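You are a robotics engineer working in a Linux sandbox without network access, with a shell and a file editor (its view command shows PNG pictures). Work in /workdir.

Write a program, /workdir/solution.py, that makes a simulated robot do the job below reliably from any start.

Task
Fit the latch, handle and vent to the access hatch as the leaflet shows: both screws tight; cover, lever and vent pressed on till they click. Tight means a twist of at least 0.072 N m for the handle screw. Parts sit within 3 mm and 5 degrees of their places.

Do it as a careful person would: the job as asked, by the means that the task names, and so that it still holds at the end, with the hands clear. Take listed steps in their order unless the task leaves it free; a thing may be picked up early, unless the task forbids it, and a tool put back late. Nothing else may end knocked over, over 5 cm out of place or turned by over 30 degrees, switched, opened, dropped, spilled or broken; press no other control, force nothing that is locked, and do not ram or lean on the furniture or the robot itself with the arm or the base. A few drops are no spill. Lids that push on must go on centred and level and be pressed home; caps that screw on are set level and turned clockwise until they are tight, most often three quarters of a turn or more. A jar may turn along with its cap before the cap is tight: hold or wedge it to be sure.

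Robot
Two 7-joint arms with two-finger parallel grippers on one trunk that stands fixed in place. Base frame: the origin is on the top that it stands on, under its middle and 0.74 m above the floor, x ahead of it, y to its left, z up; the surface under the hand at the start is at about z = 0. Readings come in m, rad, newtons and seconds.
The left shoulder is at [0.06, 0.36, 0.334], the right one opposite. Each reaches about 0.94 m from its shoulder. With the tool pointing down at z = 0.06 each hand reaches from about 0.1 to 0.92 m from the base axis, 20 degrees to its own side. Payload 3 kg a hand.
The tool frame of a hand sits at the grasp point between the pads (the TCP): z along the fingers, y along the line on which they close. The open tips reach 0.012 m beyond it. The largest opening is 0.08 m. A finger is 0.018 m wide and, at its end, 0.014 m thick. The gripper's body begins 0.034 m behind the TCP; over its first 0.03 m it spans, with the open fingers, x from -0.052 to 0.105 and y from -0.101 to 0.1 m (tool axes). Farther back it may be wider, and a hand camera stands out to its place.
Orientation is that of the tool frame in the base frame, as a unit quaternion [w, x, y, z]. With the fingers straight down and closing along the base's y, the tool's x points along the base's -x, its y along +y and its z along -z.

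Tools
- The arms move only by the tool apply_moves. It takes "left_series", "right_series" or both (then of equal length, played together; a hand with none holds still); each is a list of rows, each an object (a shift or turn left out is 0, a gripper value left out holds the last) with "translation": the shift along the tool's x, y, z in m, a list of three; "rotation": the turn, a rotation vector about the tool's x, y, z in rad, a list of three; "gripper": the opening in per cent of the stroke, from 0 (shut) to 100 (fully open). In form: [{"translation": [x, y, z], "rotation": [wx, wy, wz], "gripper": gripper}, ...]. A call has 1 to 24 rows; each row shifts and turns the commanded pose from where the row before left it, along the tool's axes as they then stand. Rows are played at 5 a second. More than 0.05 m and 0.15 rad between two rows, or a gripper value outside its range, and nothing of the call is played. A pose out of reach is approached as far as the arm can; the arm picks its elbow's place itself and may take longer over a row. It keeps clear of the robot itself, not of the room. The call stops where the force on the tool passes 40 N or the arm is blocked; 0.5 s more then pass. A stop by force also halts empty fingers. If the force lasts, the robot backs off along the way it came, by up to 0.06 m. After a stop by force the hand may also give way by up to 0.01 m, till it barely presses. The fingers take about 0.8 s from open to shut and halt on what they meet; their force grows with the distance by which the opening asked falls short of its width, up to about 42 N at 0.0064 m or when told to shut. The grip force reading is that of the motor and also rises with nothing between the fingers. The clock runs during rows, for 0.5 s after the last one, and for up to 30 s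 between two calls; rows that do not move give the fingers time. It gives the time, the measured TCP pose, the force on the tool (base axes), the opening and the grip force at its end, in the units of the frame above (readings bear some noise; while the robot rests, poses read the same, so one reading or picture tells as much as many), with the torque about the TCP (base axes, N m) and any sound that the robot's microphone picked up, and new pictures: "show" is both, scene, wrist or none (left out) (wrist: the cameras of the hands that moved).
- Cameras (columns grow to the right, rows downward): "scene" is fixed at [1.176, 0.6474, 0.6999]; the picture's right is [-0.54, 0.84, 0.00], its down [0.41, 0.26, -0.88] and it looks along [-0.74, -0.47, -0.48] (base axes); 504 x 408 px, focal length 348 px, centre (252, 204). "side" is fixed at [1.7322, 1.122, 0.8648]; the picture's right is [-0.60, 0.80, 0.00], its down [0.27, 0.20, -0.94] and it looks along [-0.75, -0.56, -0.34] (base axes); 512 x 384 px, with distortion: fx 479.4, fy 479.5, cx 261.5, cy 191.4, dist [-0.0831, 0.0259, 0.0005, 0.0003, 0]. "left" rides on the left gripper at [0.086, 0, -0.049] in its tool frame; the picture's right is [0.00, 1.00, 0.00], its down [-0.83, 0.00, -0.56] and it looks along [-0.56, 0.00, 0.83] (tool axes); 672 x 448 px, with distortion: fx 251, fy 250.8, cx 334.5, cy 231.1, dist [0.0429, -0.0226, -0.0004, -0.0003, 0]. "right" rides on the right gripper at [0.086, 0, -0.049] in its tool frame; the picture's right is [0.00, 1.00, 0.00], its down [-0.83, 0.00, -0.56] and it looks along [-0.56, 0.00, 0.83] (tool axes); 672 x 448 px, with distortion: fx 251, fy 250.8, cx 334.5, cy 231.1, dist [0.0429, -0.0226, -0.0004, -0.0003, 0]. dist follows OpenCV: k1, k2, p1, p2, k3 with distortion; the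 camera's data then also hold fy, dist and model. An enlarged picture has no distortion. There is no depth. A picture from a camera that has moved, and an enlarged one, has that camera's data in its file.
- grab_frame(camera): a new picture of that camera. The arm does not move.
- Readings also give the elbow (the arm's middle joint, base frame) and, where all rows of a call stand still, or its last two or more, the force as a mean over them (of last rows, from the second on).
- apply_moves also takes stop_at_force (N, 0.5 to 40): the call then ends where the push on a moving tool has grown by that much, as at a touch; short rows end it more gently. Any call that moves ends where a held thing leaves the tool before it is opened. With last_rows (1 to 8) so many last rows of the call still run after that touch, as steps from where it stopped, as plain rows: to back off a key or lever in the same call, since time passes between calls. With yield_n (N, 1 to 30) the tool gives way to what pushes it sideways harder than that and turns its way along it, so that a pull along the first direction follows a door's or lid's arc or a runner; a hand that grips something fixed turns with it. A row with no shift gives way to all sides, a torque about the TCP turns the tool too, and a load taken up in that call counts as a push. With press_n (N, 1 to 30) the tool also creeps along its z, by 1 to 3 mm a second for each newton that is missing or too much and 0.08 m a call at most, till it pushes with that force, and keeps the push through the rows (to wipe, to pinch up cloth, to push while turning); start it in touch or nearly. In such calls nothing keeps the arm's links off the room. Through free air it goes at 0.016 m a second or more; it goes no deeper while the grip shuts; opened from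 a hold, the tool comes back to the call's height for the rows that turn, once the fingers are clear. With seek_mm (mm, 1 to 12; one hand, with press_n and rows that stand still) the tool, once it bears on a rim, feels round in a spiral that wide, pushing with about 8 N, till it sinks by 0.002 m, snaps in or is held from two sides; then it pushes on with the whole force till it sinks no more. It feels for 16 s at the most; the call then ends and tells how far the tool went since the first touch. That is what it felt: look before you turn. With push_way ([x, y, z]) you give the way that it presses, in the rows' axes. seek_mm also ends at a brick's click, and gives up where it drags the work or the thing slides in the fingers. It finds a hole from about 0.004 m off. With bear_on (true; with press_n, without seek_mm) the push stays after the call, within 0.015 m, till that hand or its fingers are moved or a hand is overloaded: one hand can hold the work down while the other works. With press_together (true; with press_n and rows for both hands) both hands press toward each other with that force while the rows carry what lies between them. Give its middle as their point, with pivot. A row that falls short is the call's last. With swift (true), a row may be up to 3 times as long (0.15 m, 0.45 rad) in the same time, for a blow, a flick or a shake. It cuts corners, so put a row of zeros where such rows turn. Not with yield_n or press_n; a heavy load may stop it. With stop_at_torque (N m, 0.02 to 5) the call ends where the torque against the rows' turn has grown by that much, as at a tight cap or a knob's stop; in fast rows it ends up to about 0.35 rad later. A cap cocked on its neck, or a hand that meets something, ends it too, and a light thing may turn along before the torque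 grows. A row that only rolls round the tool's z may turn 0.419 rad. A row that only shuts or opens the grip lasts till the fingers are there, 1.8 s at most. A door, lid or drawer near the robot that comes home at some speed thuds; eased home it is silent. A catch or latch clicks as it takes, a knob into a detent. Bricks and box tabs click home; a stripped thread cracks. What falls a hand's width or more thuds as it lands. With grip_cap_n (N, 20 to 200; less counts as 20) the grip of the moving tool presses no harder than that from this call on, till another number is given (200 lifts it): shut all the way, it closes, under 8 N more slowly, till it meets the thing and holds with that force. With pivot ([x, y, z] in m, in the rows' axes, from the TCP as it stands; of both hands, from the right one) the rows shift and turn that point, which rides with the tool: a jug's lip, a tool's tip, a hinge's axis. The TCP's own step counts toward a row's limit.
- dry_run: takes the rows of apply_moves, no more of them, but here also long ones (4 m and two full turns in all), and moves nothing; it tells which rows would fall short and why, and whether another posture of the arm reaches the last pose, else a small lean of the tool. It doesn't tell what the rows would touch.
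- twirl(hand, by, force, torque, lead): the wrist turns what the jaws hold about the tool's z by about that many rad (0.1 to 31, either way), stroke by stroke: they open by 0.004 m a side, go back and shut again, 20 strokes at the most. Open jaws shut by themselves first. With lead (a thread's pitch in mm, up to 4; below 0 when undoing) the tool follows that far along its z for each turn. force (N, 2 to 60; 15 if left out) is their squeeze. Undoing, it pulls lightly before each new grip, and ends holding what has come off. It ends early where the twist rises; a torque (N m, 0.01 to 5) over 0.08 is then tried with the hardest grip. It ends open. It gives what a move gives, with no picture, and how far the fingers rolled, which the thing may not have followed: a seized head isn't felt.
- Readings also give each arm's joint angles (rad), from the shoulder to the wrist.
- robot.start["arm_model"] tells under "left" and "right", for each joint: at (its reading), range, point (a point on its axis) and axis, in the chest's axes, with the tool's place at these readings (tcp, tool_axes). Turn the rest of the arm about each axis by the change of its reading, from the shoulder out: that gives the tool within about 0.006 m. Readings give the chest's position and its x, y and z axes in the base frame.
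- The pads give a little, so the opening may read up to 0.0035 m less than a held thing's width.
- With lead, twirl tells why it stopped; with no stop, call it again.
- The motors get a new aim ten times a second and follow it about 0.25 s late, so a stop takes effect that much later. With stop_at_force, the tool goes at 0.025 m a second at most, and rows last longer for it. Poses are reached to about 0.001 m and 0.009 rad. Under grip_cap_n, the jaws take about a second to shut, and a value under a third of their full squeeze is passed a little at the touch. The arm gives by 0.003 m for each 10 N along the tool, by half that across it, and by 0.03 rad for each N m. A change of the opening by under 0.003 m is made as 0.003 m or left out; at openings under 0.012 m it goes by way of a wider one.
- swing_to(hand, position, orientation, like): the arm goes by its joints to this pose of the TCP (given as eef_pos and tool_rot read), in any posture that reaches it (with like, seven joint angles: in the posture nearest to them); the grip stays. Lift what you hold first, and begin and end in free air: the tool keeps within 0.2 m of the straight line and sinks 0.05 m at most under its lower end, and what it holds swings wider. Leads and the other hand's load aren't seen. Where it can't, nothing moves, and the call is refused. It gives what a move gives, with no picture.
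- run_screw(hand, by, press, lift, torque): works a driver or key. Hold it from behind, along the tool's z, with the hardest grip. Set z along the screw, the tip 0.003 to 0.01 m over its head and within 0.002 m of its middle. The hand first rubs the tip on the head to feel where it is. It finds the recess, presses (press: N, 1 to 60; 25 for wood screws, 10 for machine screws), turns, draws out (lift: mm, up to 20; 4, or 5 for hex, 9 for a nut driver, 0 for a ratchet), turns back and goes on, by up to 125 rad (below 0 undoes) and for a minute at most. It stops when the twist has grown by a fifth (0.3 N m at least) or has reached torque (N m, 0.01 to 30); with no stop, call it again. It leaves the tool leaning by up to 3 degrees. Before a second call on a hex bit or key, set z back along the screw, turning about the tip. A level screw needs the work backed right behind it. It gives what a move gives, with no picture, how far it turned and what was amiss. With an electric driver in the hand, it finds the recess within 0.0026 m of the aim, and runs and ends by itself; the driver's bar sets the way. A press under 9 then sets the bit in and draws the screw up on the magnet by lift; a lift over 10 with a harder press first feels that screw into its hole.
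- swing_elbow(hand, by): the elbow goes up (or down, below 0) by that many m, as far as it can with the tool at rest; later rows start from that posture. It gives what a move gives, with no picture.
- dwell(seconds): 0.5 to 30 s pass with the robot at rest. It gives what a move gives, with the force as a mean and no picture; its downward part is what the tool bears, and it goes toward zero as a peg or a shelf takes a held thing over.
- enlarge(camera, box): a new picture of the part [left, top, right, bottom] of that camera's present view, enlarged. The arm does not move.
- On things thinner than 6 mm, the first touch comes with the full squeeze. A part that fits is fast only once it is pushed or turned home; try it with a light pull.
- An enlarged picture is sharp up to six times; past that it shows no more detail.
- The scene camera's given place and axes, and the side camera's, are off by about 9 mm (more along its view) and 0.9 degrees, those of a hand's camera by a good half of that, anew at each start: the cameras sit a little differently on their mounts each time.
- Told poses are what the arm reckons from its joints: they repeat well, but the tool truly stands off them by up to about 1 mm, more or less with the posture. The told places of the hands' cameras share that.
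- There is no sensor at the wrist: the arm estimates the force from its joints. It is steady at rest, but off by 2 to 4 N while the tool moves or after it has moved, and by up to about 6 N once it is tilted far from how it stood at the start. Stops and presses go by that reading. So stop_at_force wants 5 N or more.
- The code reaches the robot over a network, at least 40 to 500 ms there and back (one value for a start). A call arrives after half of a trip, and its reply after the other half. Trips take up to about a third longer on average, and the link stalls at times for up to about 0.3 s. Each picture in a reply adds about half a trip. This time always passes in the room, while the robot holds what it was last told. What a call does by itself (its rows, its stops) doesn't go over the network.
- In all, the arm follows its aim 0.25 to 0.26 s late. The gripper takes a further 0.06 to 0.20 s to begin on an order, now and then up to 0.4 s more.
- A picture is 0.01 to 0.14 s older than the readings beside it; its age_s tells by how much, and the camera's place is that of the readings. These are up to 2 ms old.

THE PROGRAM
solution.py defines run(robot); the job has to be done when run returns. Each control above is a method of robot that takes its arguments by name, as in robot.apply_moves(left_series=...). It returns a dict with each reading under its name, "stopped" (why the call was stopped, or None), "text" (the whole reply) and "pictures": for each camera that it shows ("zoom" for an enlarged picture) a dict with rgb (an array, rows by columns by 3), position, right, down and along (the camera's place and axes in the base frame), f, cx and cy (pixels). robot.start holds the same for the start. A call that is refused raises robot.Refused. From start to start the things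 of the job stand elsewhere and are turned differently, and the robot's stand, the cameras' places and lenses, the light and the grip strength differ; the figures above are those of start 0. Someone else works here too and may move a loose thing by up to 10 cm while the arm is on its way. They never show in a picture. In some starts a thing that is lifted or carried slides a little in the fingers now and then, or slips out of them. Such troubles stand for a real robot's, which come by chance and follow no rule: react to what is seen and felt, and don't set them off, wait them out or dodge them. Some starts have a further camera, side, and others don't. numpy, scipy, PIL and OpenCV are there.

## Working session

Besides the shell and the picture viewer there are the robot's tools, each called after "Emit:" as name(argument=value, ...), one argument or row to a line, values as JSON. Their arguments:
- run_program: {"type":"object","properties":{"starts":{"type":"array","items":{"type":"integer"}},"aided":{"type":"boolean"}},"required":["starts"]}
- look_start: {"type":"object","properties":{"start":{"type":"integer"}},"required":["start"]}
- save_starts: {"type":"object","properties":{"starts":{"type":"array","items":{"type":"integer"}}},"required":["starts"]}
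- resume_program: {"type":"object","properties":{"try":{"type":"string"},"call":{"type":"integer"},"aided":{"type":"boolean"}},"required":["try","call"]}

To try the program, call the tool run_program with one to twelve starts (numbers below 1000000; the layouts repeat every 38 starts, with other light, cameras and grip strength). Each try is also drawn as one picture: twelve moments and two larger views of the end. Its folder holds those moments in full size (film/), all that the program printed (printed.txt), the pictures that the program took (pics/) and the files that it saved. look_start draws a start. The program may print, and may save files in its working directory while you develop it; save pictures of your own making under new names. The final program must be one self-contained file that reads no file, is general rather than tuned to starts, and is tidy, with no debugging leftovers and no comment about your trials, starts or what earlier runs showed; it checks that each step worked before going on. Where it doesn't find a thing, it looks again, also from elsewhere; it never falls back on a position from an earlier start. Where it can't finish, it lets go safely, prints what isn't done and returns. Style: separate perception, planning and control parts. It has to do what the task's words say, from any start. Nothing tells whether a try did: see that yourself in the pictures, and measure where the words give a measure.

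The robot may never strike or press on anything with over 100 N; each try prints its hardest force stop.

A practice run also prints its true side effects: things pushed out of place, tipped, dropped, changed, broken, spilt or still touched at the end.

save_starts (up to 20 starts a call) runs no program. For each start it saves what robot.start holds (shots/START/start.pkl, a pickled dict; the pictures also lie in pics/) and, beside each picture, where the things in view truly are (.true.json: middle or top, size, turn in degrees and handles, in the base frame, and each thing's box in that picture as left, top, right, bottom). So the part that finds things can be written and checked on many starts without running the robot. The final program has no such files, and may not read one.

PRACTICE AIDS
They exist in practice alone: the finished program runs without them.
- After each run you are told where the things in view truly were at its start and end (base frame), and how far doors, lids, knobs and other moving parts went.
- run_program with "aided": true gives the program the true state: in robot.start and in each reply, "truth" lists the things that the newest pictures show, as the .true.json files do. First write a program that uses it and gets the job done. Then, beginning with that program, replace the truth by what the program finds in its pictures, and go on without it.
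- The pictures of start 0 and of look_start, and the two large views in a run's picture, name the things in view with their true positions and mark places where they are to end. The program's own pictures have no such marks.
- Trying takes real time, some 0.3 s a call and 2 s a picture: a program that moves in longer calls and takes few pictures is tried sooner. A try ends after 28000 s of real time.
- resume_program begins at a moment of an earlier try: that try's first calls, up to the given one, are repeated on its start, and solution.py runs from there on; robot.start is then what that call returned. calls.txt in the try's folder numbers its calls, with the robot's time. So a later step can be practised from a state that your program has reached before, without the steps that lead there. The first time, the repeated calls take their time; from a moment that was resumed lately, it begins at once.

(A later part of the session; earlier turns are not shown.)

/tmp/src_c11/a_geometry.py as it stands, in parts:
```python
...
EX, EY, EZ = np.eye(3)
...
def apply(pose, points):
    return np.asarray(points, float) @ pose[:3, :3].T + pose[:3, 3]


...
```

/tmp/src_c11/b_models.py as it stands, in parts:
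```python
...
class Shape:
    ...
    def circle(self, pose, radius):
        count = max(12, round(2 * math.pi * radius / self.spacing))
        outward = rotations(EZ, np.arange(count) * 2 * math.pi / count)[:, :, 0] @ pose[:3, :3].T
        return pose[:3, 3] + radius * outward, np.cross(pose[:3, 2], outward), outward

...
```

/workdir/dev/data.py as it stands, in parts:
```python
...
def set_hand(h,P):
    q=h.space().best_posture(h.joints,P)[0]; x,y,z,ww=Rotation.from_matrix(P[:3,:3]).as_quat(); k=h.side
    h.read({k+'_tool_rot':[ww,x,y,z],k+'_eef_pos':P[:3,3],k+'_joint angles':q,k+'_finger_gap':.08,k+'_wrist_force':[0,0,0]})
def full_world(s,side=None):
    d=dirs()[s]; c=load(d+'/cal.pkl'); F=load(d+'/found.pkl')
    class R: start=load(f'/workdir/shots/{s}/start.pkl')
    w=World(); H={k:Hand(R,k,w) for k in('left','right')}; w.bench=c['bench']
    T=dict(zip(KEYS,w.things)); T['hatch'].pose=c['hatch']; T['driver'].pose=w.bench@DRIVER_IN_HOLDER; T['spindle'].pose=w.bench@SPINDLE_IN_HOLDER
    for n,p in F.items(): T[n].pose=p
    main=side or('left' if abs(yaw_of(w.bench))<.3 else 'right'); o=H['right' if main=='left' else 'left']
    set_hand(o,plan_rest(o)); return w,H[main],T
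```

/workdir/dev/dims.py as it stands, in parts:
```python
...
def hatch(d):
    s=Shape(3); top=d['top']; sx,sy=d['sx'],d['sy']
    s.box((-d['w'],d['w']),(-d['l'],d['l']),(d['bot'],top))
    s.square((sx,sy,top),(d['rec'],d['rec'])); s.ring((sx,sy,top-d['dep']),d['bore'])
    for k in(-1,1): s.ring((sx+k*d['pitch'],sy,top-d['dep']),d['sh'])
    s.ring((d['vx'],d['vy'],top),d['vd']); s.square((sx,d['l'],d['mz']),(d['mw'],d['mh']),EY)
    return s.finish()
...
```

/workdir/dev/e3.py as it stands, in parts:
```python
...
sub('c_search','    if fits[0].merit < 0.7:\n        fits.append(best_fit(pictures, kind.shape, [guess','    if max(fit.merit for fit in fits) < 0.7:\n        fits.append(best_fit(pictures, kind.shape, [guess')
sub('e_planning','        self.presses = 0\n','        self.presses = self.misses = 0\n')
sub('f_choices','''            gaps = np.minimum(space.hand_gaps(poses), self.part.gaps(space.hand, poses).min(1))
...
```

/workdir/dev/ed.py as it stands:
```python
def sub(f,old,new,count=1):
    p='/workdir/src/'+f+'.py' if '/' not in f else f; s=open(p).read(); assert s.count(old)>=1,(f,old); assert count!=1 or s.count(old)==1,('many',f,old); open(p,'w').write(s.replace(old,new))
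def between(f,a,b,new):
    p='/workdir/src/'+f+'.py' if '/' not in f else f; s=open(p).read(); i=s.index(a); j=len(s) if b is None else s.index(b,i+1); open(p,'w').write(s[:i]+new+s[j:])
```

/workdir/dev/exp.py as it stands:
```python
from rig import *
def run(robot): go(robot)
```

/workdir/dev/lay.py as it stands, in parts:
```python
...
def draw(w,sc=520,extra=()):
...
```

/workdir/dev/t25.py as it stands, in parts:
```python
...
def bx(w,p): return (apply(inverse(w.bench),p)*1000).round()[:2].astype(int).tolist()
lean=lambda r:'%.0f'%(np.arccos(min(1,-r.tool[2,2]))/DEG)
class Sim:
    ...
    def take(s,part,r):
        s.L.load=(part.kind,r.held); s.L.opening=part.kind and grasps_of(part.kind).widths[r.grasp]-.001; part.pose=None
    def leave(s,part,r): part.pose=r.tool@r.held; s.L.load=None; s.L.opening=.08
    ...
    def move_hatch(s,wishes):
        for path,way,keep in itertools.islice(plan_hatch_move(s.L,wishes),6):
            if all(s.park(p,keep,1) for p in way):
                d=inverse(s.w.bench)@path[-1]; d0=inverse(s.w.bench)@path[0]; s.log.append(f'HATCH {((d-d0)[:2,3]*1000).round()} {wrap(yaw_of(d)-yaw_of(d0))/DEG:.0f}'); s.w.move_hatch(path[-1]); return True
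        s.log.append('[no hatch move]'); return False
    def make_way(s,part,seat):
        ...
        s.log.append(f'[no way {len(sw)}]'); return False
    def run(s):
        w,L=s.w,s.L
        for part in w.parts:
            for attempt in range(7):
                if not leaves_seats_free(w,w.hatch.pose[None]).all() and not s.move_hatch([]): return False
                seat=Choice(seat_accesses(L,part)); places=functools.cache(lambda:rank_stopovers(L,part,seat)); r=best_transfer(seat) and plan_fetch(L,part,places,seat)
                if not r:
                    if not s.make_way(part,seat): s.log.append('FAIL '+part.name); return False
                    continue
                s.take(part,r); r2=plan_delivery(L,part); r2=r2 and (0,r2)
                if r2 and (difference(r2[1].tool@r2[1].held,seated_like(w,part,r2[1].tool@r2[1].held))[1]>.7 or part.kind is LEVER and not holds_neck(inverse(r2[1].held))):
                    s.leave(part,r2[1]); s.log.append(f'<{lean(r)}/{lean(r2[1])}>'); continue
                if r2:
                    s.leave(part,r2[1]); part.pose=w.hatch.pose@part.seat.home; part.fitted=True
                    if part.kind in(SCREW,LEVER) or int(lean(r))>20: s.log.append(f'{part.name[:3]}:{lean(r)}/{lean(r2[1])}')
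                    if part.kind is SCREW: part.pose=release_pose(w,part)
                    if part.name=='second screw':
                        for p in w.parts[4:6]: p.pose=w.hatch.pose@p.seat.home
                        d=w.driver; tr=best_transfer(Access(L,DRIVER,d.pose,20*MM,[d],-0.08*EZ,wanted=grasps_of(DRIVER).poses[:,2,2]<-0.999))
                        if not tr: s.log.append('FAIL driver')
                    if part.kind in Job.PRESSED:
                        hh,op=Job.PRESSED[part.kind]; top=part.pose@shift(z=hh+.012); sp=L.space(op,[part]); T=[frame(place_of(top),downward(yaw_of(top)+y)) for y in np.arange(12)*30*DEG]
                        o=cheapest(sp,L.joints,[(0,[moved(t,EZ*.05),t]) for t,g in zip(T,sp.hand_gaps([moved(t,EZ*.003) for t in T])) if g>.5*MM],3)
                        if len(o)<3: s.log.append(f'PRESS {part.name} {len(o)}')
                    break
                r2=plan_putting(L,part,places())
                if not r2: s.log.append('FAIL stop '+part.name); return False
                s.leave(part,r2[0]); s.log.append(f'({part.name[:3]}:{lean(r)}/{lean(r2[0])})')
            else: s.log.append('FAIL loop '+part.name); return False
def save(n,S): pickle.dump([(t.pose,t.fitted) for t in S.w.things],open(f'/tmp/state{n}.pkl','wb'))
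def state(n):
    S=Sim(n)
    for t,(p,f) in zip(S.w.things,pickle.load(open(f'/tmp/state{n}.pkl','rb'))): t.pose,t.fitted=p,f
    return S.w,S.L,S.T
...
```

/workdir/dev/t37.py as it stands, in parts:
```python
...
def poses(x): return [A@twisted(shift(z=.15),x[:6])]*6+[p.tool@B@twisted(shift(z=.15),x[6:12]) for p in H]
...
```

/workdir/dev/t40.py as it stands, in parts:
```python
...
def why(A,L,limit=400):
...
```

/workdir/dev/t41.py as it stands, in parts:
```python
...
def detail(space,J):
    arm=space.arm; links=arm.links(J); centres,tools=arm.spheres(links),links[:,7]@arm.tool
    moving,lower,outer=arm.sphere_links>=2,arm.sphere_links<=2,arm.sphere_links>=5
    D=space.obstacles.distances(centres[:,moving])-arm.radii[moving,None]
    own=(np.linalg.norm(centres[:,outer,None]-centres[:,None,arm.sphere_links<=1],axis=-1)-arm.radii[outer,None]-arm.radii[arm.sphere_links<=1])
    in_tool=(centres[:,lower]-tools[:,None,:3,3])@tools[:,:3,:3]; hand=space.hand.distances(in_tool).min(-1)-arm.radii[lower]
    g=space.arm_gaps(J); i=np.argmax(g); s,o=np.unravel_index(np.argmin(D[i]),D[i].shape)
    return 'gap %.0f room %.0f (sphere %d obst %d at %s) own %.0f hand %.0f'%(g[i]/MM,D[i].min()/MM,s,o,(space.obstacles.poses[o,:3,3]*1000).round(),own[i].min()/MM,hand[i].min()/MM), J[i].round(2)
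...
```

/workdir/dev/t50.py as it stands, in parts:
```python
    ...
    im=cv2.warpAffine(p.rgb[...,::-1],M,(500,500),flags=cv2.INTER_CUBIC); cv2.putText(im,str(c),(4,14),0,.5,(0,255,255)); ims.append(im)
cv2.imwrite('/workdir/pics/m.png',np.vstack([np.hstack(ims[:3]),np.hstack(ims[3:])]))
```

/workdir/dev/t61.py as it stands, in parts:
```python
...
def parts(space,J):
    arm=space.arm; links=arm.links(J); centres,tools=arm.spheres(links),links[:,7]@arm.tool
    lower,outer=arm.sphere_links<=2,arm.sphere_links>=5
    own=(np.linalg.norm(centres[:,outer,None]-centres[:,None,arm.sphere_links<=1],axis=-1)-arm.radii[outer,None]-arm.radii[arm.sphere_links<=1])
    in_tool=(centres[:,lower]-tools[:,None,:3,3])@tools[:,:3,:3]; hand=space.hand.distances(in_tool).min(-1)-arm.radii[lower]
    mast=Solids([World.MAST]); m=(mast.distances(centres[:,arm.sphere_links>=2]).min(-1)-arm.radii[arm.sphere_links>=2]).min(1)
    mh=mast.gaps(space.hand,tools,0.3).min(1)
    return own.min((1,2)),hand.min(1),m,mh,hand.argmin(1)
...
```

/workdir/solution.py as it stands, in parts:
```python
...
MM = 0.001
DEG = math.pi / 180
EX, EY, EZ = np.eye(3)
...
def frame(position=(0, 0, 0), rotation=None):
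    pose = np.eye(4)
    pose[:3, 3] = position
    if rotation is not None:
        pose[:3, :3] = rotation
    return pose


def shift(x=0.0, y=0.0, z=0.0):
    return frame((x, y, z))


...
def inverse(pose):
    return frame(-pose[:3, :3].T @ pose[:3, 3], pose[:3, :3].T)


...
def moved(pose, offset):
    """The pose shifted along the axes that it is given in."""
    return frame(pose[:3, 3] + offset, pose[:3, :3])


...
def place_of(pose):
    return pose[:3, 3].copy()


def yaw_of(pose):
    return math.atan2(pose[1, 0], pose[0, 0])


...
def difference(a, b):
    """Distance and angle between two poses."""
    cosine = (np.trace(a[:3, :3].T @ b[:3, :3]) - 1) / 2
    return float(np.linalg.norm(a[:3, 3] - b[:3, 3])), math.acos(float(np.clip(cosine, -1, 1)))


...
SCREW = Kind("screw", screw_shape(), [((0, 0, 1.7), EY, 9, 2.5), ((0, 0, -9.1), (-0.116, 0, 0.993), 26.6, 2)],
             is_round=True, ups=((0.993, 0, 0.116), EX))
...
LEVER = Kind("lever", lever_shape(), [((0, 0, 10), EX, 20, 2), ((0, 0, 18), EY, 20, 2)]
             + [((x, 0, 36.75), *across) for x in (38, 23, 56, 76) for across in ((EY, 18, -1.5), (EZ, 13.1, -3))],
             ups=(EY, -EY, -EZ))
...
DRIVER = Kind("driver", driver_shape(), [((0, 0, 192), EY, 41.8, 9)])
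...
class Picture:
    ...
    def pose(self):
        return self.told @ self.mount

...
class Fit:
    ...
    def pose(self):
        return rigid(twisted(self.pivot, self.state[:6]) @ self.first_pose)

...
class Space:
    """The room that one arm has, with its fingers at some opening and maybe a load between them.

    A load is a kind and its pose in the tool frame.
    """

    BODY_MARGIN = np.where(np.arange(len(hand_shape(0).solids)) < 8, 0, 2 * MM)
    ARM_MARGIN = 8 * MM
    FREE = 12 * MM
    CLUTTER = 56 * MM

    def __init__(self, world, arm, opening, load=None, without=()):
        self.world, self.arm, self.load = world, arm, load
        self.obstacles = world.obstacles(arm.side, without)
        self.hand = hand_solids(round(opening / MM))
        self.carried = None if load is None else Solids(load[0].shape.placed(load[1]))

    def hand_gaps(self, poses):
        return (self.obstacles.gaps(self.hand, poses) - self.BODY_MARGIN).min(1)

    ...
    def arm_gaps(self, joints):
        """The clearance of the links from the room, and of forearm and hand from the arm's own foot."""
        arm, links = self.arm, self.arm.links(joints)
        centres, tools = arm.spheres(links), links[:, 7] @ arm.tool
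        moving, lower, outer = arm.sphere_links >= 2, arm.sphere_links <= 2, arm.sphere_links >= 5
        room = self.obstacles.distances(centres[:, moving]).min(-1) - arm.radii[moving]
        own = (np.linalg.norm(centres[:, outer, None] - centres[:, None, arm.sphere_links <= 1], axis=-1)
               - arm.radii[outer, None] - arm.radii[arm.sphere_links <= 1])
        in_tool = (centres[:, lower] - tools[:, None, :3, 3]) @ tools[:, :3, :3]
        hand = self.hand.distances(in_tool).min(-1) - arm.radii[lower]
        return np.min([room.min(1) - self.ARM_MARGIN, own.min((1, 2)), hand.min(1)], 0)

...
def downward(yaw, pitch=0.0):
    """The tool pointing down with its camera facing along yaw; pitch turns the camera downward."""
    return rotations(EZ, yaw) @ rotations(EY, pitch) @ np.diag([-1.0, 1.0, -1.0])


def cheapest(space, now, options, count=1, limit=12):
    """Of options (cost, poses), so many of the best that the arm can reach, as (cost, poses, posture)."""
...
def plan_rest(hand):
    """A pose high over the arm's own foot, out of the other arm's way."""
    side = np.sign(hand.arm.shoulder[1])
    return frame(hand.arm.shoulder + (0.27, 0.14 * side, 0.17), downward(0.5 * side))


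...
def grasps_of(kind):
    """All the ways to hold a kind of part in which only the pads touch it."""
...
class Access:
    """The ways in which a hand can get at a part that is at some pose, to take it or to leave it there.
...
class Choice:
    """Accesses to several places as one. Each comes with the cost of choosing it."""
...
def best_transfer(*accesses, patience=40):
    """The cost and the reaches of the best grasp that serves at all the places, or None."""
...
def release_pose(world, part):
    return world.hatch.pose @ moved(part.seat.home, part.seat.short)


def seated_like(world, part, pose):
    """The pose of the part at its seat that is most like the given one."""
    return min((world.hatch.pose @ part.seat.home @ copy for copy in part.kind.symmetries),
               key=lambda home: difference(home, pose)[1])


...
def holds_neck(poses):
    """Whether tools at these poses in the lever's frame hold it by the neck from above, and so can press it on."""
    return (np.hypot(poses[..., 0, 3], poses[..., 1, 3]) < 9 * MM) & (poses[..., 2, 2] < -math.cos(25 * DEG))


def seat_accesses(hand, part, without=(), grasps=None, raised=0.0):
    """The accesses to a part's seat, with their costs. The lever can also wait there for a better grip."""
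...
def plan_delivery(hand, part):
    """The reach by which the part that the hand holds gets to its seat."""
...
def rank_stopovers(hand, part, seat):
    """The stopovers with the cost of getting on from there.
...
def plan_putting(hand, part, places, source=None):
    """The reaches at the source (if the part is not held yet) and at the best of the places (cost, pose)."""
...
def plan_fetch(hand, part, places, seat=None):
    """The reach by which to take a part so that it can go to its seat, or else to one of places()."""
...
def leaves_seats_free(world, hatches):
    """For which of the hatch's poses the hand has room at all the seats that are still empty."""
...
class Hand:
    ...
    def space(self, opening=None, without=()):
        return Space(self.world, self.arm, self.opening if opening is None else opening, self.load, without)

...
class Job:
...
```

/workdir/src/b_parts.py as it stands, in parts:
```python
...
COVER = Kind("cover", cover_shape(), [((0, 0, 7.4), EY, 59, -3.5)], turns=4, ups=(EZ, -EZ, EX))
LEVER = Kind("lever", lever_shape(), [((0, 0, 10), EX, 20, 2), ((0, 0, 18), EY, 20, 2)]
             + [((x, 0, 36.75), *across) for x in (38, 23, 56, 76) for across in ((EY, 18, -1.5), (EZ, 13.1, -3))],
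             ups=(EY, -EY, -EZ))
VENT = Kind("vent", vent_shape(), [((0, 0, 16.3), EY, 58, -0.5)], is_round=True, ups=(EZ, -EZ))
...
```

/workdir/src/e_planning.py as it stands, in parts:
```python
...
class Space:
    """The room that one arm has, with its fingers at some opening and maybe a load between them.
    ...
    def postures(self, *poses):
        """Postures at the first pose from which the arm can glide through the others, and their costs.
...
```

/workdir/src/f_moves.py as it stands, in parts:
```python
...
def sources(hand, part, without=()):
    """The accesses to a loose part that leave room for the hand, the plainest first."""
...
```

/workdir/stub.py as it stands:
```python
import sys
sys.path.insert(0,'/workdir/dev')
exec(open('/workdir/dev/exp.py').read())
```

```bash
cd /workdir/dev; cp -r ../src /tmp/src_c12; python3 - <<'E'
from ed import *
sub('e_planning',"""        return np.min([room.min(1) - self.ARM_MARGIN, own.min((1, 2)), hand.min(1)], 0)""",
"""        return np.min([room.min(1) - self.ARM_MARGIN, own.min((1, 2)) - self.FOOT_MARGIN, hand.min(1) - self.ARM_MARGIN], 0)""")
sub('e_planning',"""    ARM_MARGIN = 8 * MM
""","""    ARM_MARGIN = 8 * MM
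    FOOT_MARGIN = 21 * MM
""")
sub('/workdir/dev/data.py',"set_hand(o,plan_rest(o)); return w,H[main],T","set_hand(o,plan_rest(o)); H[main].other=o; o.other=H[main]; return w,H[main],T")
between('/workdir/dev/t25.py',"    def run(s):","def save(",'''    def swap(s):
        set_hand(s.L,plan_rest(s.L)); s.L=s.L.other; s.log.append('**SWAP '+s.L.side)
    def run(s):
        main=s.L
        for part in s.w.parts:
            if s.L is not main: s.swap()
            if not s.one(part):
                s.swap()
                if not s.one(part): return False
    def one(s,part):
            w,L=s.w,s.L
            for attempt in range(7):
                if not leaves_seats_free(w,w.hatch.pose[None]).all() and not s.move_hatch([]): return False
                seat=Choice(seat_accesses(L,part)); places=functools.cache(lambda:rank_stopovers(L,part,seat)); r=best_transfer(seat) and plan_fetch(L,part,places,seat)
                if not r:
                    if not s.make_way(part,seat): s.log.append('FAIL '+part.name); return False
                    continue
                s.take(part,r); r2=plan_delivery(L,part); r2=r2 and (0,r2)
                if r2 and (difference(r2[1].tool@r2[1].held,seated_like(w,part,r2[1].tool@r2[1].held))[1]>.7 or part.kind is LEVER and not holds_neck(inverse(r2[1].held))):
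                    s.leave(part,r2[1]); s.log.append(f'<{lean(r)}/{lean(r2[1])}>'); continue
                if r2:
                    s.leave(part,r2[1]); part.pose=w.hatch.pose@part.seat.home; part.fitted=True
                    if part.kind in(SCREW,LEVER) or int(lean(r))>20 or r.cost>4: s.log.append(f'{part.name[:3]}:{lean(r)}/{lean(r2[1])}'+(' c%.0f'%r.cost if r.cost>4 else ''))
                    if part.kind is SCREW: part.pose=release_pose(w,part)
                    if part.name=='second screw':
                        for p in w.parts[4:6]: p.pose=w.hatch.pose@p.seat.home
                        d=w.driver; tr=best_transfer(Access(L,DRIVER,d.pose,20*MM,[d],-0.08*EZ,wanted=grasps_of(DRIVER).poses[:,2,2]<-0.999))
                        if not tr: s.log.append('FAIL driver')
                    if part.kind in Job.PRESSED:
                        hh,op=Job.PRESSED[part.kind]; top=part.pose@shift(z=hh+.012); sp=L.space(op,[part]); T=[frame(place_of(top),downward(yaw_of(top)+y)) for y in np.arange(12)*30*DEG]
                        o=cheapest(sp,L.joints,[(0,[moved(t,EZ*.05),t]) for t,g in zip(T,sp.hand_gaps([moved(t,EZ*.003) for t in T])) if g>.5*MM],3)
                        if len(o)<3: s.log.append(f'PRESS {part.name} {len(o)}')
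                    return True
                r2=plan_putting(L,part,places())
                if not r2: s.log.append('FAIL stop '+part.name); return False
                s.leave(part,r2[0]); s.log.append(f'({part.name[:3]}:{lean(r)}/{lean(r2[0])})')
            s.log.append('FAIL loop '+part.name); return False
''')
E
OMP_NUM_THREADS=1 nohup python3 t25.py 21 0 3 15 20 22 31 1 9 12 13 16 17 18 19 23 24 25 26 > o1 2>&1 &
cd /workdir; cp -r /tmp/src_c12/*.py /tmp/src_c12/../ 2>/dev/null; rm -f /tmp/?_*.py; cat /tmp/src_c12/*.py > solution.py; wc solution.py
```

```text
  2886  18030 148798 solution.py
```

Emit:
run_program(
  starts=[139],
)

```text
start 139: the program ran to its end; ended at 905 s after 421 calls; force stops 0; side effects: none; picture: runs/035_start139/film.png
truly, at the start (base frame, m): access hatch middle [0.528, 0.11, 0.029], turned -180.0 degrees; tubular latch middle [0.511, 0.276, 0.009], turned -178.0 degrees; spring cassette middle [0.59, 0.317, 0.005], turned -68.0 degrees; inner rose plate middle [0.754, 0.109, 0.005], turned -26.0 degrees; handle screw middle [0.31, 0.159, 0.003], turned 99.0 degrees; handle screw middle [0.257, 0.157, 0.003], turned 162.0 degrees; rose cover middle [0.702, 0.269, 0.008], turned 1.0 degrees; lever handle middle [0.351, 0.302, 0.024], turned -90.0 degrees; round vent middle [0.817, 0.281, 0.011], turned 43.0 degrees; access hatch leaflet middle [0.528, -0.114, 0.203], turned 180.0 degrees; electric cross screwdriver middle [0.293, 0.091, 0.159], turned 180.0 degrees; heating manifold leaflet middle [0.522, -0.331, 0.203], turned 0.0 degrees
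truly, at the end (base frame, m): access hatch middle [0.554, 0.108, 0.029], turned -180.0 degrees; tubular latch middle [0.492, 0.176, 0.031], turned -180.0 degrees; square spindle middle [0.493, 0.15, 0.054], turned -180.0 degrees; spring cassette middle [0.493, 0.15, 0.045], turned -119.0 degrees; inner rose plate middle [0.492, 0.15, 0.057], turned 0.0 degrees; handle screw middle [0.31, 0.159, 0.003], turned 99.0 degrees; rose cover middle [0.702, 0.269, 0.008], turned 1.0 degrees; lever handle middle [0.351, 0.302, 0.024], turned -90.0 degrees; round vent middle [0.817, 0.281, 0.011], turned 43.0 degrees; electric cross screwdriver middle [0.296, 0.087, 0.159], turned -158.0 degrees; access hatch leaflet middle [0.528, -0.114, 0.203], turned 180.0 degrees; heating manifold leaflet middle [0.522, -0.331, 0.203], turned 0.0 degrees
truly, parts that move: way bar (green end pushed in: it drives in; red: o slides from -5 (shut) to 5 (open) mm: 5 at the start, 5 to 5 on the way, 5 at the end; electric cross screwdriver shaft turns from 0 (shut) to 360 (open) degrees: -0 at the start, -716.4 to -0 on the way, -716.4 at the end
Trouble while trying to fit the cassette: the cassette is not at its seat.
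Trouble while trying to fit the rose plate: the plate slipped out of the fingers.
Trouble while trying to fit the first screw: the arm did not get to where it was sent.
Trouble while trying to fit the first screw: the fingers met something on their way to the first screw.
Trouble while trying to fit the first screw: the fingers met something on their way to the first screw.
Trouble while trying to fit the first screw: the fingers met something on their way to the first screw.
Trouble while trying to fit the first screw: the fingers met something on their way to the first screw.
Trouble while trying to fit the first screw: the fingers met something on their way to the first screw.
Trouble while trying to fit the first screw: the fingers met something on their way to the first screw.
Not done: fit the first screw, fit the second screw, tighten the screws, fit the rose cover, fit the lever, fit the vent.
```

View /workdir/runs/035_start139/film.png

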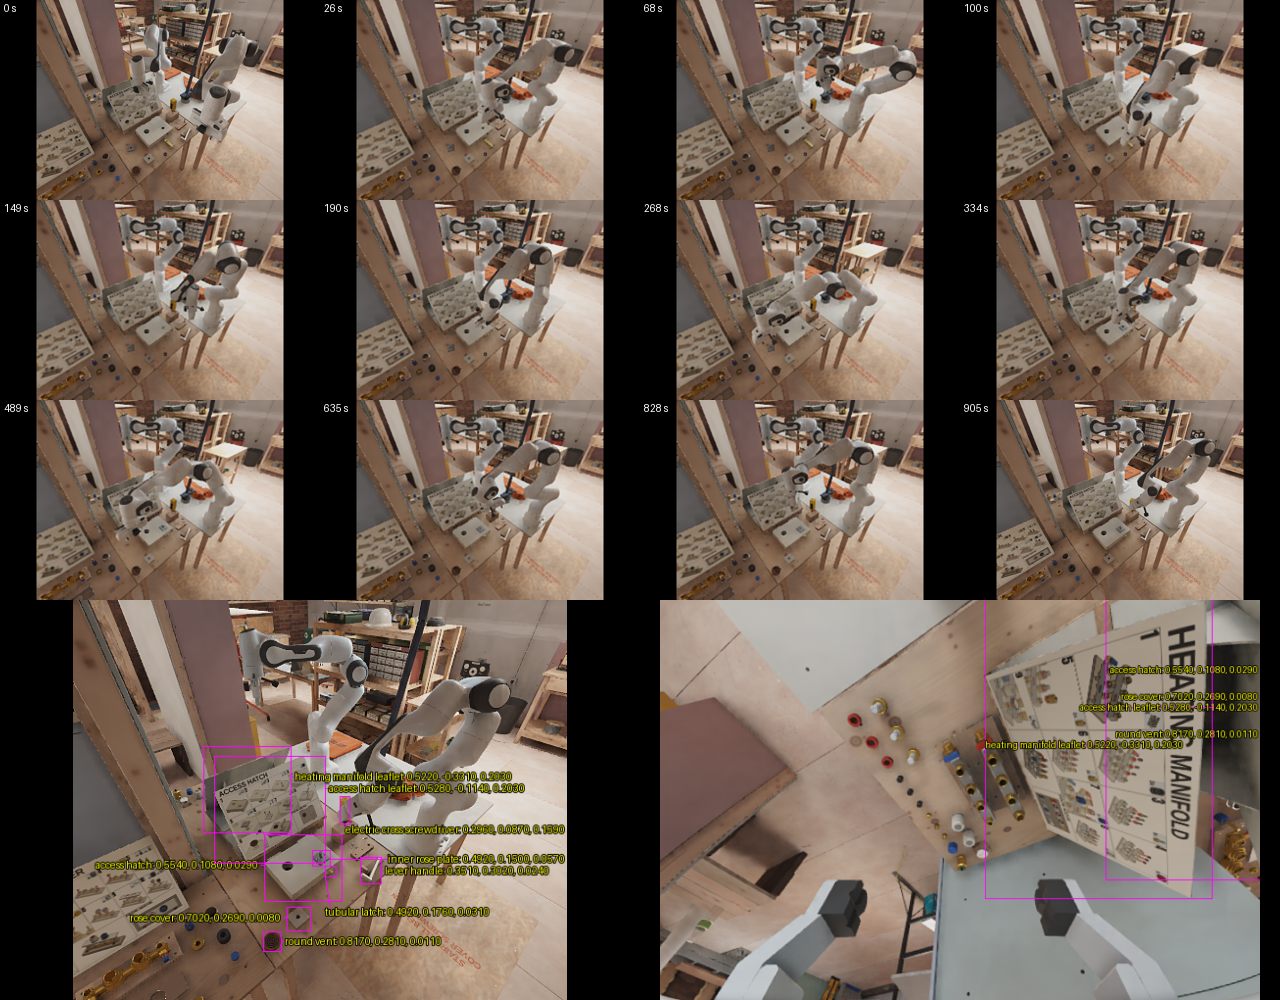

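```bash
cd /workdir; cp stub.py solution.py; cat dev/o1; sed -n '215,300p' runs/035_start139/calls.txt | cut -c1-150 | grep -v enlarge
```

```text
21 (spi:45/45) spi:45/45 (fir:1/1) fir:46/38 (sec:1/1) sec:46/38 (lev:15/15) <45/45> lev:0/0 67s
0 spi:22/22 c6 ros:30/30 (fir:7/7) fir:46/37 way:second screw HATCH [90. -0.] 0 (sec:7/8) sec:46/38 (lev:1/0) <45/45> lev:0/0 62s
3 park latch [520, 15] HATCH [ 45. 120.] 15 (spi:45/45) spi:45/45 way:first screw HATCH [  0. -30.] 0 (fir:1/1) fir:46/38 way:second screw [no way 0] FAIL second screw **SWAP right way:second screw [no way 0] FAIL second screw 76s
15 park latch [520, 45] HATCH [-30.  90.] 30 spi:22/22 c6 ros:44/45 (fir:22/22) fir:46/37 way:second screw [no way 11] FAIL second screw **SWAP right (sec:29/29) (sec:1/1) (sec:1/1) (sec:1/1) (sec:1/1) (sec:1/1) (sec:1/1) FAIL loop second screw 80s
20 [no hatch move] **SWAP right [no hatch move] 4s
22 (spi:45/45) spi:45/45 way:first screw [no way 0] FAIL first screw **SWAP right way:first screw [no way 0] FAIL first screw 30s
31 spi:22/23 c5 (fir:1/1) fir:46/38 (sec:2/2) sec:46/38 way:lever [no way 0] FAIL lever **SWAP right way:lever [no way 0] FAIL lever 33s
1 (lat:8/8) spi:23/22 c5 (fir:1/1) fir:46/37 (sec:0/0) sec:46/37 (lev:7/7) <45/45> lev:0/0 49s
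9 spi:22/22 c6 (fir:1/1) fir:46/37 (sec:7/7) sec:46/37 lev:23/23 29s
12 spi:23/22 c6 (fir:7/7) fir:46/37 (sec:7/7) sec:46/37 lev:22/23 33s
13 spi:15/15 c5 way:first screw park vent [520, 135] HATCH [45. -0.] 0 (fir:22/22) fir:46/37 (sec:31/31) sec:46/37 <28/60> lev:0/0 ven:23/22 38s
16 (lat:7/8) spi:23/22 (fir:7/8) fir:46/37 (sec:8/8) sec:46/37 way:lever HATCH [21. -0.] 0 (lev:37/38) <30/60> lev:0/0 57s
17 spi:23/22 c6 (fir:16/16) fir:46/37 (sec:16/16) sec:46/37 (lev:2/0) <45/45> lev:7/8 31s
18 (spi:45/45) spi:45/45 (fir:16/16) fir:46/37 (sec:8/8) sec:46/37 (lev:13/22) <45/45> lev:0/0 47s
19 spi:23/23 c6 (fir:1/1) fir:46/38 (sec:1/1) sec:46/37 (lev:15/15) <45/45> lev:0/0 49s
23 park latch [505, 210] park first screw [535, 0] park rose cover [400, 165] HATCH [ 0. 75.] 45 spi:23/23 c6 (fir:15/0) fir:46/38 (sec:7/7) sec:46/38 (lev:11/38) <30/60> lev:0/0 59s
24 spi:23/23 c6 way:first screw HATCH [45. 15.] 0 (fir:8/8) fir:46/38 (sec:16/16) sec:46/38 (lev:14/15) <45/45> lev:0/0 way:vent HATCH [-15.  30.] 15 ven:30/30 71s
25 spi:23/23 c6 (fir:29/29) fir:46/38 (sec:29/29) sec:46/38 (lev:22/7) <30/60> lev:0/0 52s
26 spi:22/23 c6 (fir:14/14) fir:46/38 way:second screw HATCH [45. -0.] 0 (sec:37/37) sec:46/38 <24/45> lev:7/8 48s
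215 444.1 s apply_moves
216 445.5 s apply_moves
217 448.8 s apply_moves
218 451.8 s apply_moves
219 453.9 s swing_to
220 456.8 s swing_to
222 460.9 s swing_to
224 464.1 s swing_to
226 466.5 s swing_to
228 469.8 s swing_to
230 472.4 s swing_to
232 475.2 s swing_to
234 478.6 s swing_to
236 481.9 s swing_to
238 485.6 s swing_to
240 489.1 s swing_to
242 495.1 s swing_to
244 498.0 s swing_to
246 500.7 s swing_to
248 504.9 s swing_to
250 507.2 s swing_to
251 509.5 s swing_to
253 532.9 s apply_moves
254 534.5 s swing_to
255 536.9 s swing_to
257 540.7 s apply_moves
258 541.9 s apply_moves
259 544.1 s apply_moves
260 546.1 s apply_moves
261 548.1 s apply_moves
262 549.5 s apply_moves
263 551.6 s swing_to
265 556.0 s swing_to
267 559.5 s swing_to
269 562.5 s swing_to
270 564.1 s swing_to
272 578.6 s swing_to
274 580.7 s apply_moves
275 586.3 s apply_moves
276 590.9 s apply_moves
277 591.9 s apply_moves
278 593.1 s apply_moves
279 596.3 s apply_moves
280 597.7 s apply_moves
281 599.3 s swing_to
282 601.8 s swing_to
284 606.1 s swing_to
286 609.1 s swing_to
288 612.9 s swing_to
289 616.1 s swing_to
290 619.1 s swing_to
292 635.1 s swing_to
293 637.6 s swing_to
294 639.1 s swing_to
296 641.0 s apply_moves
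297 646.6 s apply_moves
298 651.2 s apply_moves
299 652.2 s apply_moves
300 653.4 s apply_moves
```

```bash
cd /workdir/dev; OMP_NUM_THREADS=1 nohup python3 t25.py 2 4 5 6 7 8 10 11 14 27 28 29 30 32 33 34 35 36 37 > o2 2>&1 &
cd /workdir/dev; cat lay.py | head -40; ls /tmp/state*
```

```text
from h import *
import glob
def truths(s):
    th={}
    for f in glob.glob(f'/workdir/shots/{s}/pics/*.true.json'):
        for t in json.load(open(f))['things']:
            if 'size' in t: th[(t['name'],tuple(t['centre']))]=t
    return list(th.values())
def screw_pose(t):
    y=t['yaw']*DEG+np.pi/2   # head direction
    return SCREW.lying(SCREW.ups[0],t['centre'][0],t['centre'][1],0), y
def world_of(s):
    d=load(f'/workdir/shots/{s}/start.pkl'); tr=truths(s); by={t['name']:t for t in tr}
    class R: start=d
    w=World(); H={k:Hand(R,k,w) for k in('left','right')}
    dr=by[NAMES['driver']]; w.bench=flat(dr['centre'][0],dr['centre'][1],0,(dr['yaw']-180)*DEG)@shift(-.0005,-.001)
    T={n:Thing(n,globals()[n.upper()],tpose(n,by[k])) for n,k in NAMES.items() if k in by}
    if 'spindle' not in T: T['spindle']=Thing('spindle',SPINDLE,w.bench@SPINDLE_IN_HOLDER)
    if 'lever' in T and by[NAMES['lever']]['tilt']>5: T.pop('lever')
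    for i,t in enumerate(t for t in tr if t['name']=='handle screw'):
        P=SCREW.lying(SCREW.ups[0],0,0,0); a=math.atan2(P[1,2],P[0,2])
        T[f'screw{i}']=Thing('screw',SCREW,SCREW.lying(SCREW.ups[0],*t['centre'][:2],(t['yaw']+90)*DEG-a))
    w.things=list(T.values())
    main='left' if abs(yaw_of(w.bench))<.3 else 'right'; o=H['right' if main=='left' else 'left']
    P=plan_rest(o); q=o.space().best_posture(o.joints,P)[0]
    x,y,z,ww=Rotation.from_matrix(P[:3,:3]).as_quat(); k=o.side
    o.read({k+'_tool_rot':[ww,x,y,z],k+'_eef_pos':P[:3,3],k+'_joint angles':q,k+'_finger_gap':.08,k+'_wrist_force':[0,0,0]})
    return w,H[main],T
def draw(w,sc=520,extra=()):
    im=np.full((int(.5*sc),int(.76*sc),3),255,'u1'); B=inverse(w.bench)
    px=lambda P:np.round(np.c_[(apply(B,P)[:,0]+.17)*sc,(.32-apply(B,P)[:,1])*sc]*8).astype('i4')
    def sol(solids,col,fill=False):
        for so in solids:
            sh=Shape(); sh.solids=[so]; hull=cv2.convexHull(px(sh.corners()))
            (cv2.fillPoly(im,[hull],col,cv2.LINE_AA,3) if fill else cv2.polylines(im,[hull],True,col,1,cv2.LINE_AA,3))
    sol(LEAFLET.placed(w.bench)[:3],(180,180,180)); sol(HOLDERS.placed(w.bench),(40,90,160))
    cv2.polylines(im,[px(apply(w.bench,[[-.1,-.1,0],[.57,-.1,0],[.57,.27,0],[-.1,.27,0]]))],True,(200,220,200),1,cv2.LINE_AA,3)
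    for t in w.things:
        if t.pose is not None: sol(t.kind.shape.placed(t.pose),dict(screw=(0,0,255),latch=(0,180,220),plate=(200,100,0),cover=(200,0,200),vent=(0,120,0)).get(t.name,(0,0,0)),t.name in('screw','cassette'))
    if w.things: sol([(True,w.things[0].pose@VENT_AXIS,np.array([.0225,.0225,.01])),(False,w.things[0].pose@SPINDLE_AXIS,np.array([.0267,.0267,.01]))],(120,120,120))
/tmp/state15.pkl
/tmp/state20.pkl
/tmp/state22.pkl
/tmp/state3.pkl
/tmp/state31.pkl
```

```bash
cd /workdir/dev; sed -n 40,60p lay.py; cat > t63.py <<'E'
from t25 import *
ims=[]
for n in [int(a) for a in sys.argv[1:]]:
    w,L,T=state(n) if n>0 else full_world(-n)
    for t in w.things:
        t.name=t.kind.name
    im=draw(w,780); B=inverse(w.bench); p=apply(B,L.arm.shoulder); cv2.circle(im,(int((p[0]+.17)*780),int((.32-p[1])*780)),66,(255,0,0),1)
    cv2.putText(im,'%d bench %s'%(n,np.round(w.bench[:2,3],3)),(300,380),0,.5,(0,0,0)); ims.append(im)
while len(ims)%2: ims.append(ims[0]*0+255)
cv2.imwrite('/workdir/pics/m.png',np.vstack([np.hstack(ims[i:i+2]) for i in range(0,len(ims),2)]))
E
python3 t63.py 3 15 20 22 31 -25
```

```text
    if w.things: sol([(True,w.things[0].pose@VENT_AXIS,np.array([.0225,.0225,.01])),(False,w.things[0].pose@SPINDLE_AXIS,np.array([.0267,.0267,.01]))],(120,120,120))
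    sol(extra,(255,0,0))
    return im
```

View /workdir/pics/m.png

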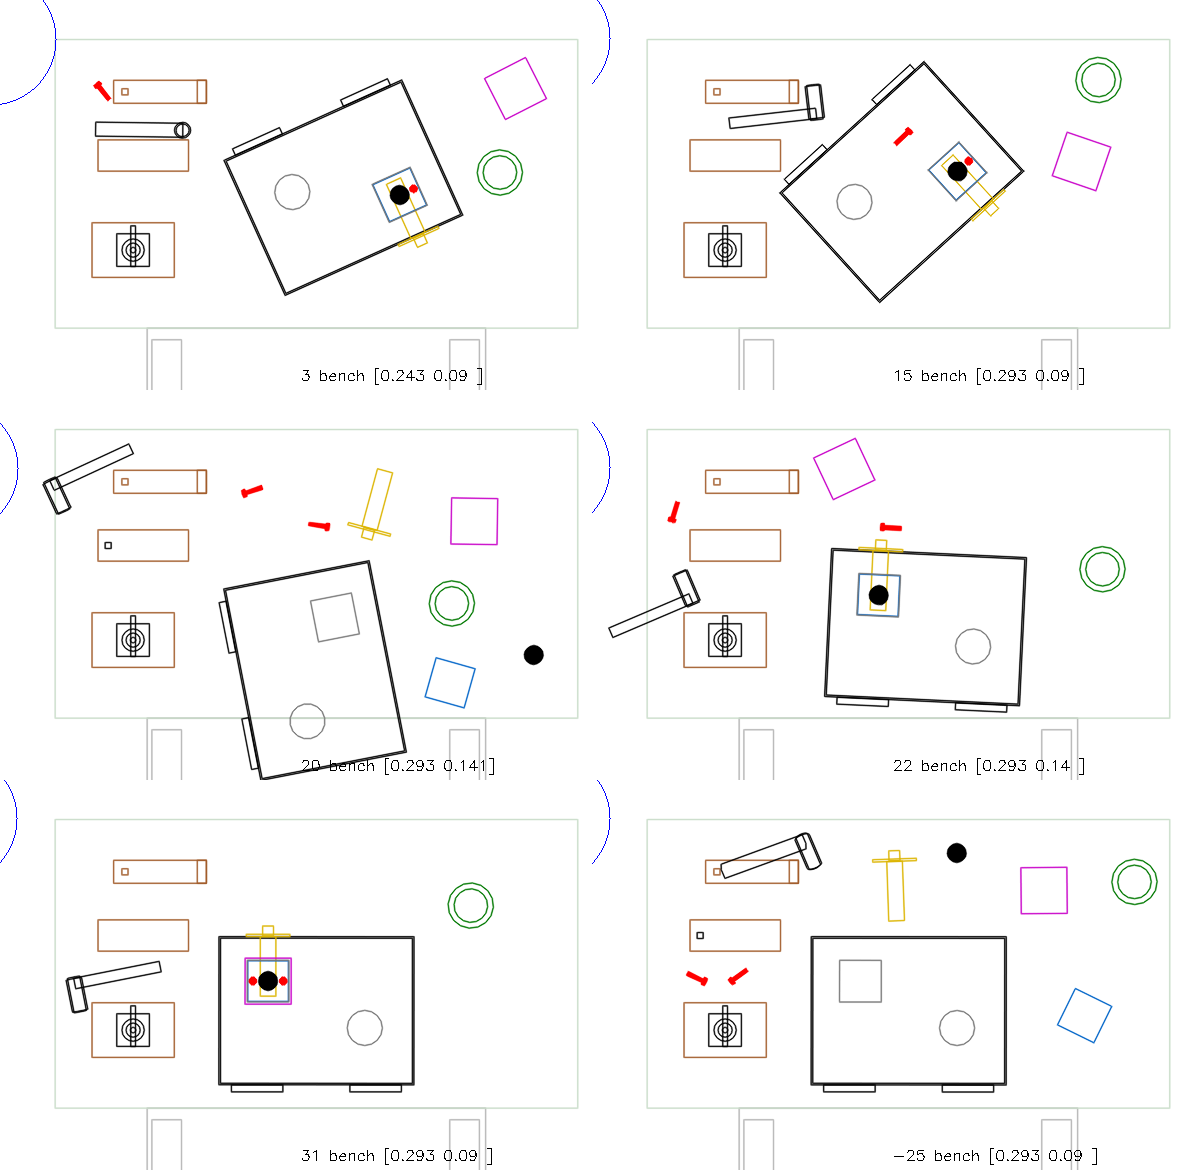

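```bash
cd /workdir/dev; cat > t64.py <<'E'
from t25 import *
from t40 import why
for n,key in ((3,'screw1'),(22,'screw0'),(22,'lever'),(31,'lever'),(-25,'screw0'),(-21,'spindle'),(-25,'spindle')):
    w,L,T=state(n) if n>0 else full_world(-n); w.is_surveyed=True; R=L.other; set_hand(L,plan_rest(L)); d=w.driver; dp=d.pose
    part=T[key]
    if key=='screw1' and part.fitted: part=T['screw0']
    out=[n,key,bx(w,part.middle)]
    for H in (L,R):
        d.pose=dp; tr=best_transfer(Access(H,DRIVER,d.pose,20*MM,[d],-0.08*EZ,wanted=grasps_of(DRIVER).poses[:,2,2]<-0.999))
        out+=['|',H.side,'driver',tr and round(tr[0],1)]
        for pose in (dp,None):
            d.pose=pose; r=next((t for A in itertools.islice(sources(H,part),6) if (t:=best_transfer(A))),None)
            out+=['with' if pose is not None else 'without',r and '%.1f/%s%s'%(r[0],lean(r[1]),'n'*r[1].is_nudged)]
    print(*out,flush=True)
E
OMP_NUM_THREADS=1 python3 t64.py; cat o2
```

```text
3 screw1 [-39, 203] | left driver 1.5 with None without 9.4/14 | right driver 1.5 with None without None
22 screw0 [-65, 164] | left driver 1.3 with None without None | right driver 0.6 with None without None
22 lever [-96, 46] | left driver 1.3 with None without 7.7/7 | right driver 0.6 with None without None
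31 lever [-22, 56] | left driver 0.8 with None without None | right driver 1.4 with None without None
-25 screw0 [17, 69] | left driver 0.9 with None without 5.9/9n | right driver 1.3 with None without 2.2/9n
-21 spindle [-32, 121] | left driver 1.5 with 5.7/22n without 2.5/45 | right driver 1.5 with 2.6/45n without 1.1/15
-25 spindle [-32, 121] | left driver 0.9 with 5.6/23 without 2.4/23 | right driver 1.3 with 2.7/45n without 0.8/8
2 park latch [520, -30] park cassette [535, 60] HATCH [15. 60.] 75 (spi:45/45) spi:45/45 (fir:8/7) fir:46/38 (sec:38/38) sec:46/38 (lev:22/23) <45/45> lev:0/0 68s
4 spi:15/15 c5 (fir:8/8) fir:46/37 (sec:16/16) sec:46/37 (lev:7/8) <45/45> lev:0/0 43s
```

```bash
cd /workdir/dev; python3 - <<'E'
from ed import *
sub('b_parts',"""((0, 0, 18), EY, 20, 2)]
             + [((x, 0, 36.75), *across) for x in (38, 23, 56, 76) for across in ((EY, 18, -1.5), (EZ, 13.1, -3))],""",
"""((0, 0, 18), EY, 20, 2)]
             + [((x, 0, 36.75), *across) for x in (38, 23, 56, 76) for across in ((EY, 18, -1.5), (EZ, 13.1, -3))]
             + [((0, 0, 22.4), EZ, 44.8, 0)],""")
E
cat > t65.py <<'E'
from t25 import *
from t41 import why,detail
for n,key in ((22,'screw0'),(22,'lever'),(31,'lever')):
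    w,L,T=state(n) if n>0 else full_world(-n); w.is_surveyed=True; R=L.other; set_hand(L,plan_rest(L)); d=w.driver; dp=d.pose
    part=T[key]
    for H in (L,R):
        for pose in (dp,None):
            d.pose=pose; S=list(itertools.islice(sources(H,part),8)); r=next((t for A in S if (t:=best_transfer(A))),None)
            print(n,key,H.side,pose is not None,len(S),r and '%.1f/%s%s %s'%(r[0],lean(r[1]),'n'*r[1].is_nudged,(place_of(inverse(r[1].held))*1000).round()),flush=True)
            if not r and pose is None:
                for A in S[:3]:
                    print('   ',why(A,H,60)); row=np.argmin(A.costs); J=H.arm.postures(A.tools[row]); 
                    if len(J): print('      ',*detail(Space(w,H.arm,A.openings[row],None,A.without),J))
E
OMP_NUM_THREADS=1 python3 t65.py
```

```text
22 screw0 left True 8 None
22 screw0 left False 8 10.4/23n [10. -0.  2.]
22 screw0 right True 8 None
22 screw0 right False 8 None
    ({'armgap': 15}, {'armgap': np.float64(-0.00906165809698889)})
       gap -15 room -7 (sphere 13 obst 8 at [ 86. 306. 334.]) own 287 hand 435 [-2.35 -1.03 -2.5   1.56 -0.77  0.82 -1.1 ]
    ({'armgap': 15}, {'armgap': np.float64(-0.00906165809698889)})
       gap -15 room -7 (sphere 13 obst 8 at [ 86. 306. 334.]) own 287 hand 435 [-2.35 -1.03 -2.5   1.56 -0.77  0.82 -1.1 ]
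    ({'armgap': 15}, {'armgap': np.float64(-0.004174774759929625)})
       gap -17 room -9 (sphere 13 obst 8 at [ 86. 306. 334.]) own 288 hand 435 [-2.32 -1.01 -2.55  1.56 -0.72  0.8  -0.86]
22 lever left True 8 None
22 lever left False 8 7.7/7 [ 0. -6.  9.]
22 lever right True 8 None
22 lever right False 8 None
    ({'noout': 32, 'armgap': 28}, {'armgap': np.float64(-0.00034872425727743017)})
       gap 12 room 20 (sphere 13 obst 4 at [-30.   0. 500.]) own 206 hand 331 [-2.74 -0.87 -2.25  2.16 -1.36  0.73 -1.28]
    ({'noout': 30, 'armgap': 30}, {'armgap': np.float64(-0.00034872425727743017)})
       gap 12 room 20 (sphere 13 obst 4 at [-30.   0. 500.]) own 206 hand 331 [-2.74 -0.87 -2.25  2.16 -1.36  0.73 -1.28]
    ({'armgap': 25, 'noout': 35}, {'armgap': np.float64(-0.006159206025856165)})
       gap 12 room 20 (sphere 14 obst 8 at [ 86. 306. 334.]) own 227 hand 346 [-2.53 -0.74 -2.48  2.13 -1.12  0.61 -1.16]
31 lever left True 8 None
31 lever left False 8 None
    ({'armgap': 8}, {'armgap': np.float64(-0.00846381882028567)})
       gap -9 room -1 (sphere 14 obst 4 at [-30.   0. 500.]) own 37 hand 62 [ 1.6   0.28 -0.52  2.84 -1.88  0.37  0.04]
    ({'armgap': 8}, {'armgap': np.float64(-0.00846381882028567)})
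       gap -9 room -1 (sphere 14 obst 4 at [-30.   0. 500.]) own 37 hand 62 [ 1.6   0.28 -0.52  2.84 -1.88  0.37  0.04]
    ({'chain1100': 14, 'chain1110': 2, 'noout': 8}, {})
       gap 49 room 58 (sphere 14 obst 4 at [-30.   0. 500.]) own 72 hand 57 [-2.78 -0.29 -2.74  2.81 -2.16  0.29 -0.32]
31 lever right True 8 None
31 lever right False 8 None
    ({'armgap': 8}, {'armgap': np.float64(-0.008498604667885594)})
       gap -9 room -1 (sphere 14 obst 4 at [-30.   0. 500.]) own 185 hand 298 [-2.81 -0.94 -2.13  2.24 -1.77  1.14 -0.8 ]
    ({'armgap': 8}, {'armgap': np.float64(-0.008498604667885594)})
       gap -9 room -1 (sphere 14 obst 4 at [-30.   0. 500.]) own 185 hand 298 [-2.81 -0.94 -2.13  2.24 -1.77  1.14 -0.8 ]
    ({'noout': 12, 'noover': 1, 'armgap': 11}, {'armgap': np.float64(-0.014346045218720474)})
       gap 20 room 28 (sphere 13 obst 4 at [-30.   0. 500.]) own 208 hand 326 [ 0.5   0.75  0.76  2.18 -1.27  0.78 -0.86]
```

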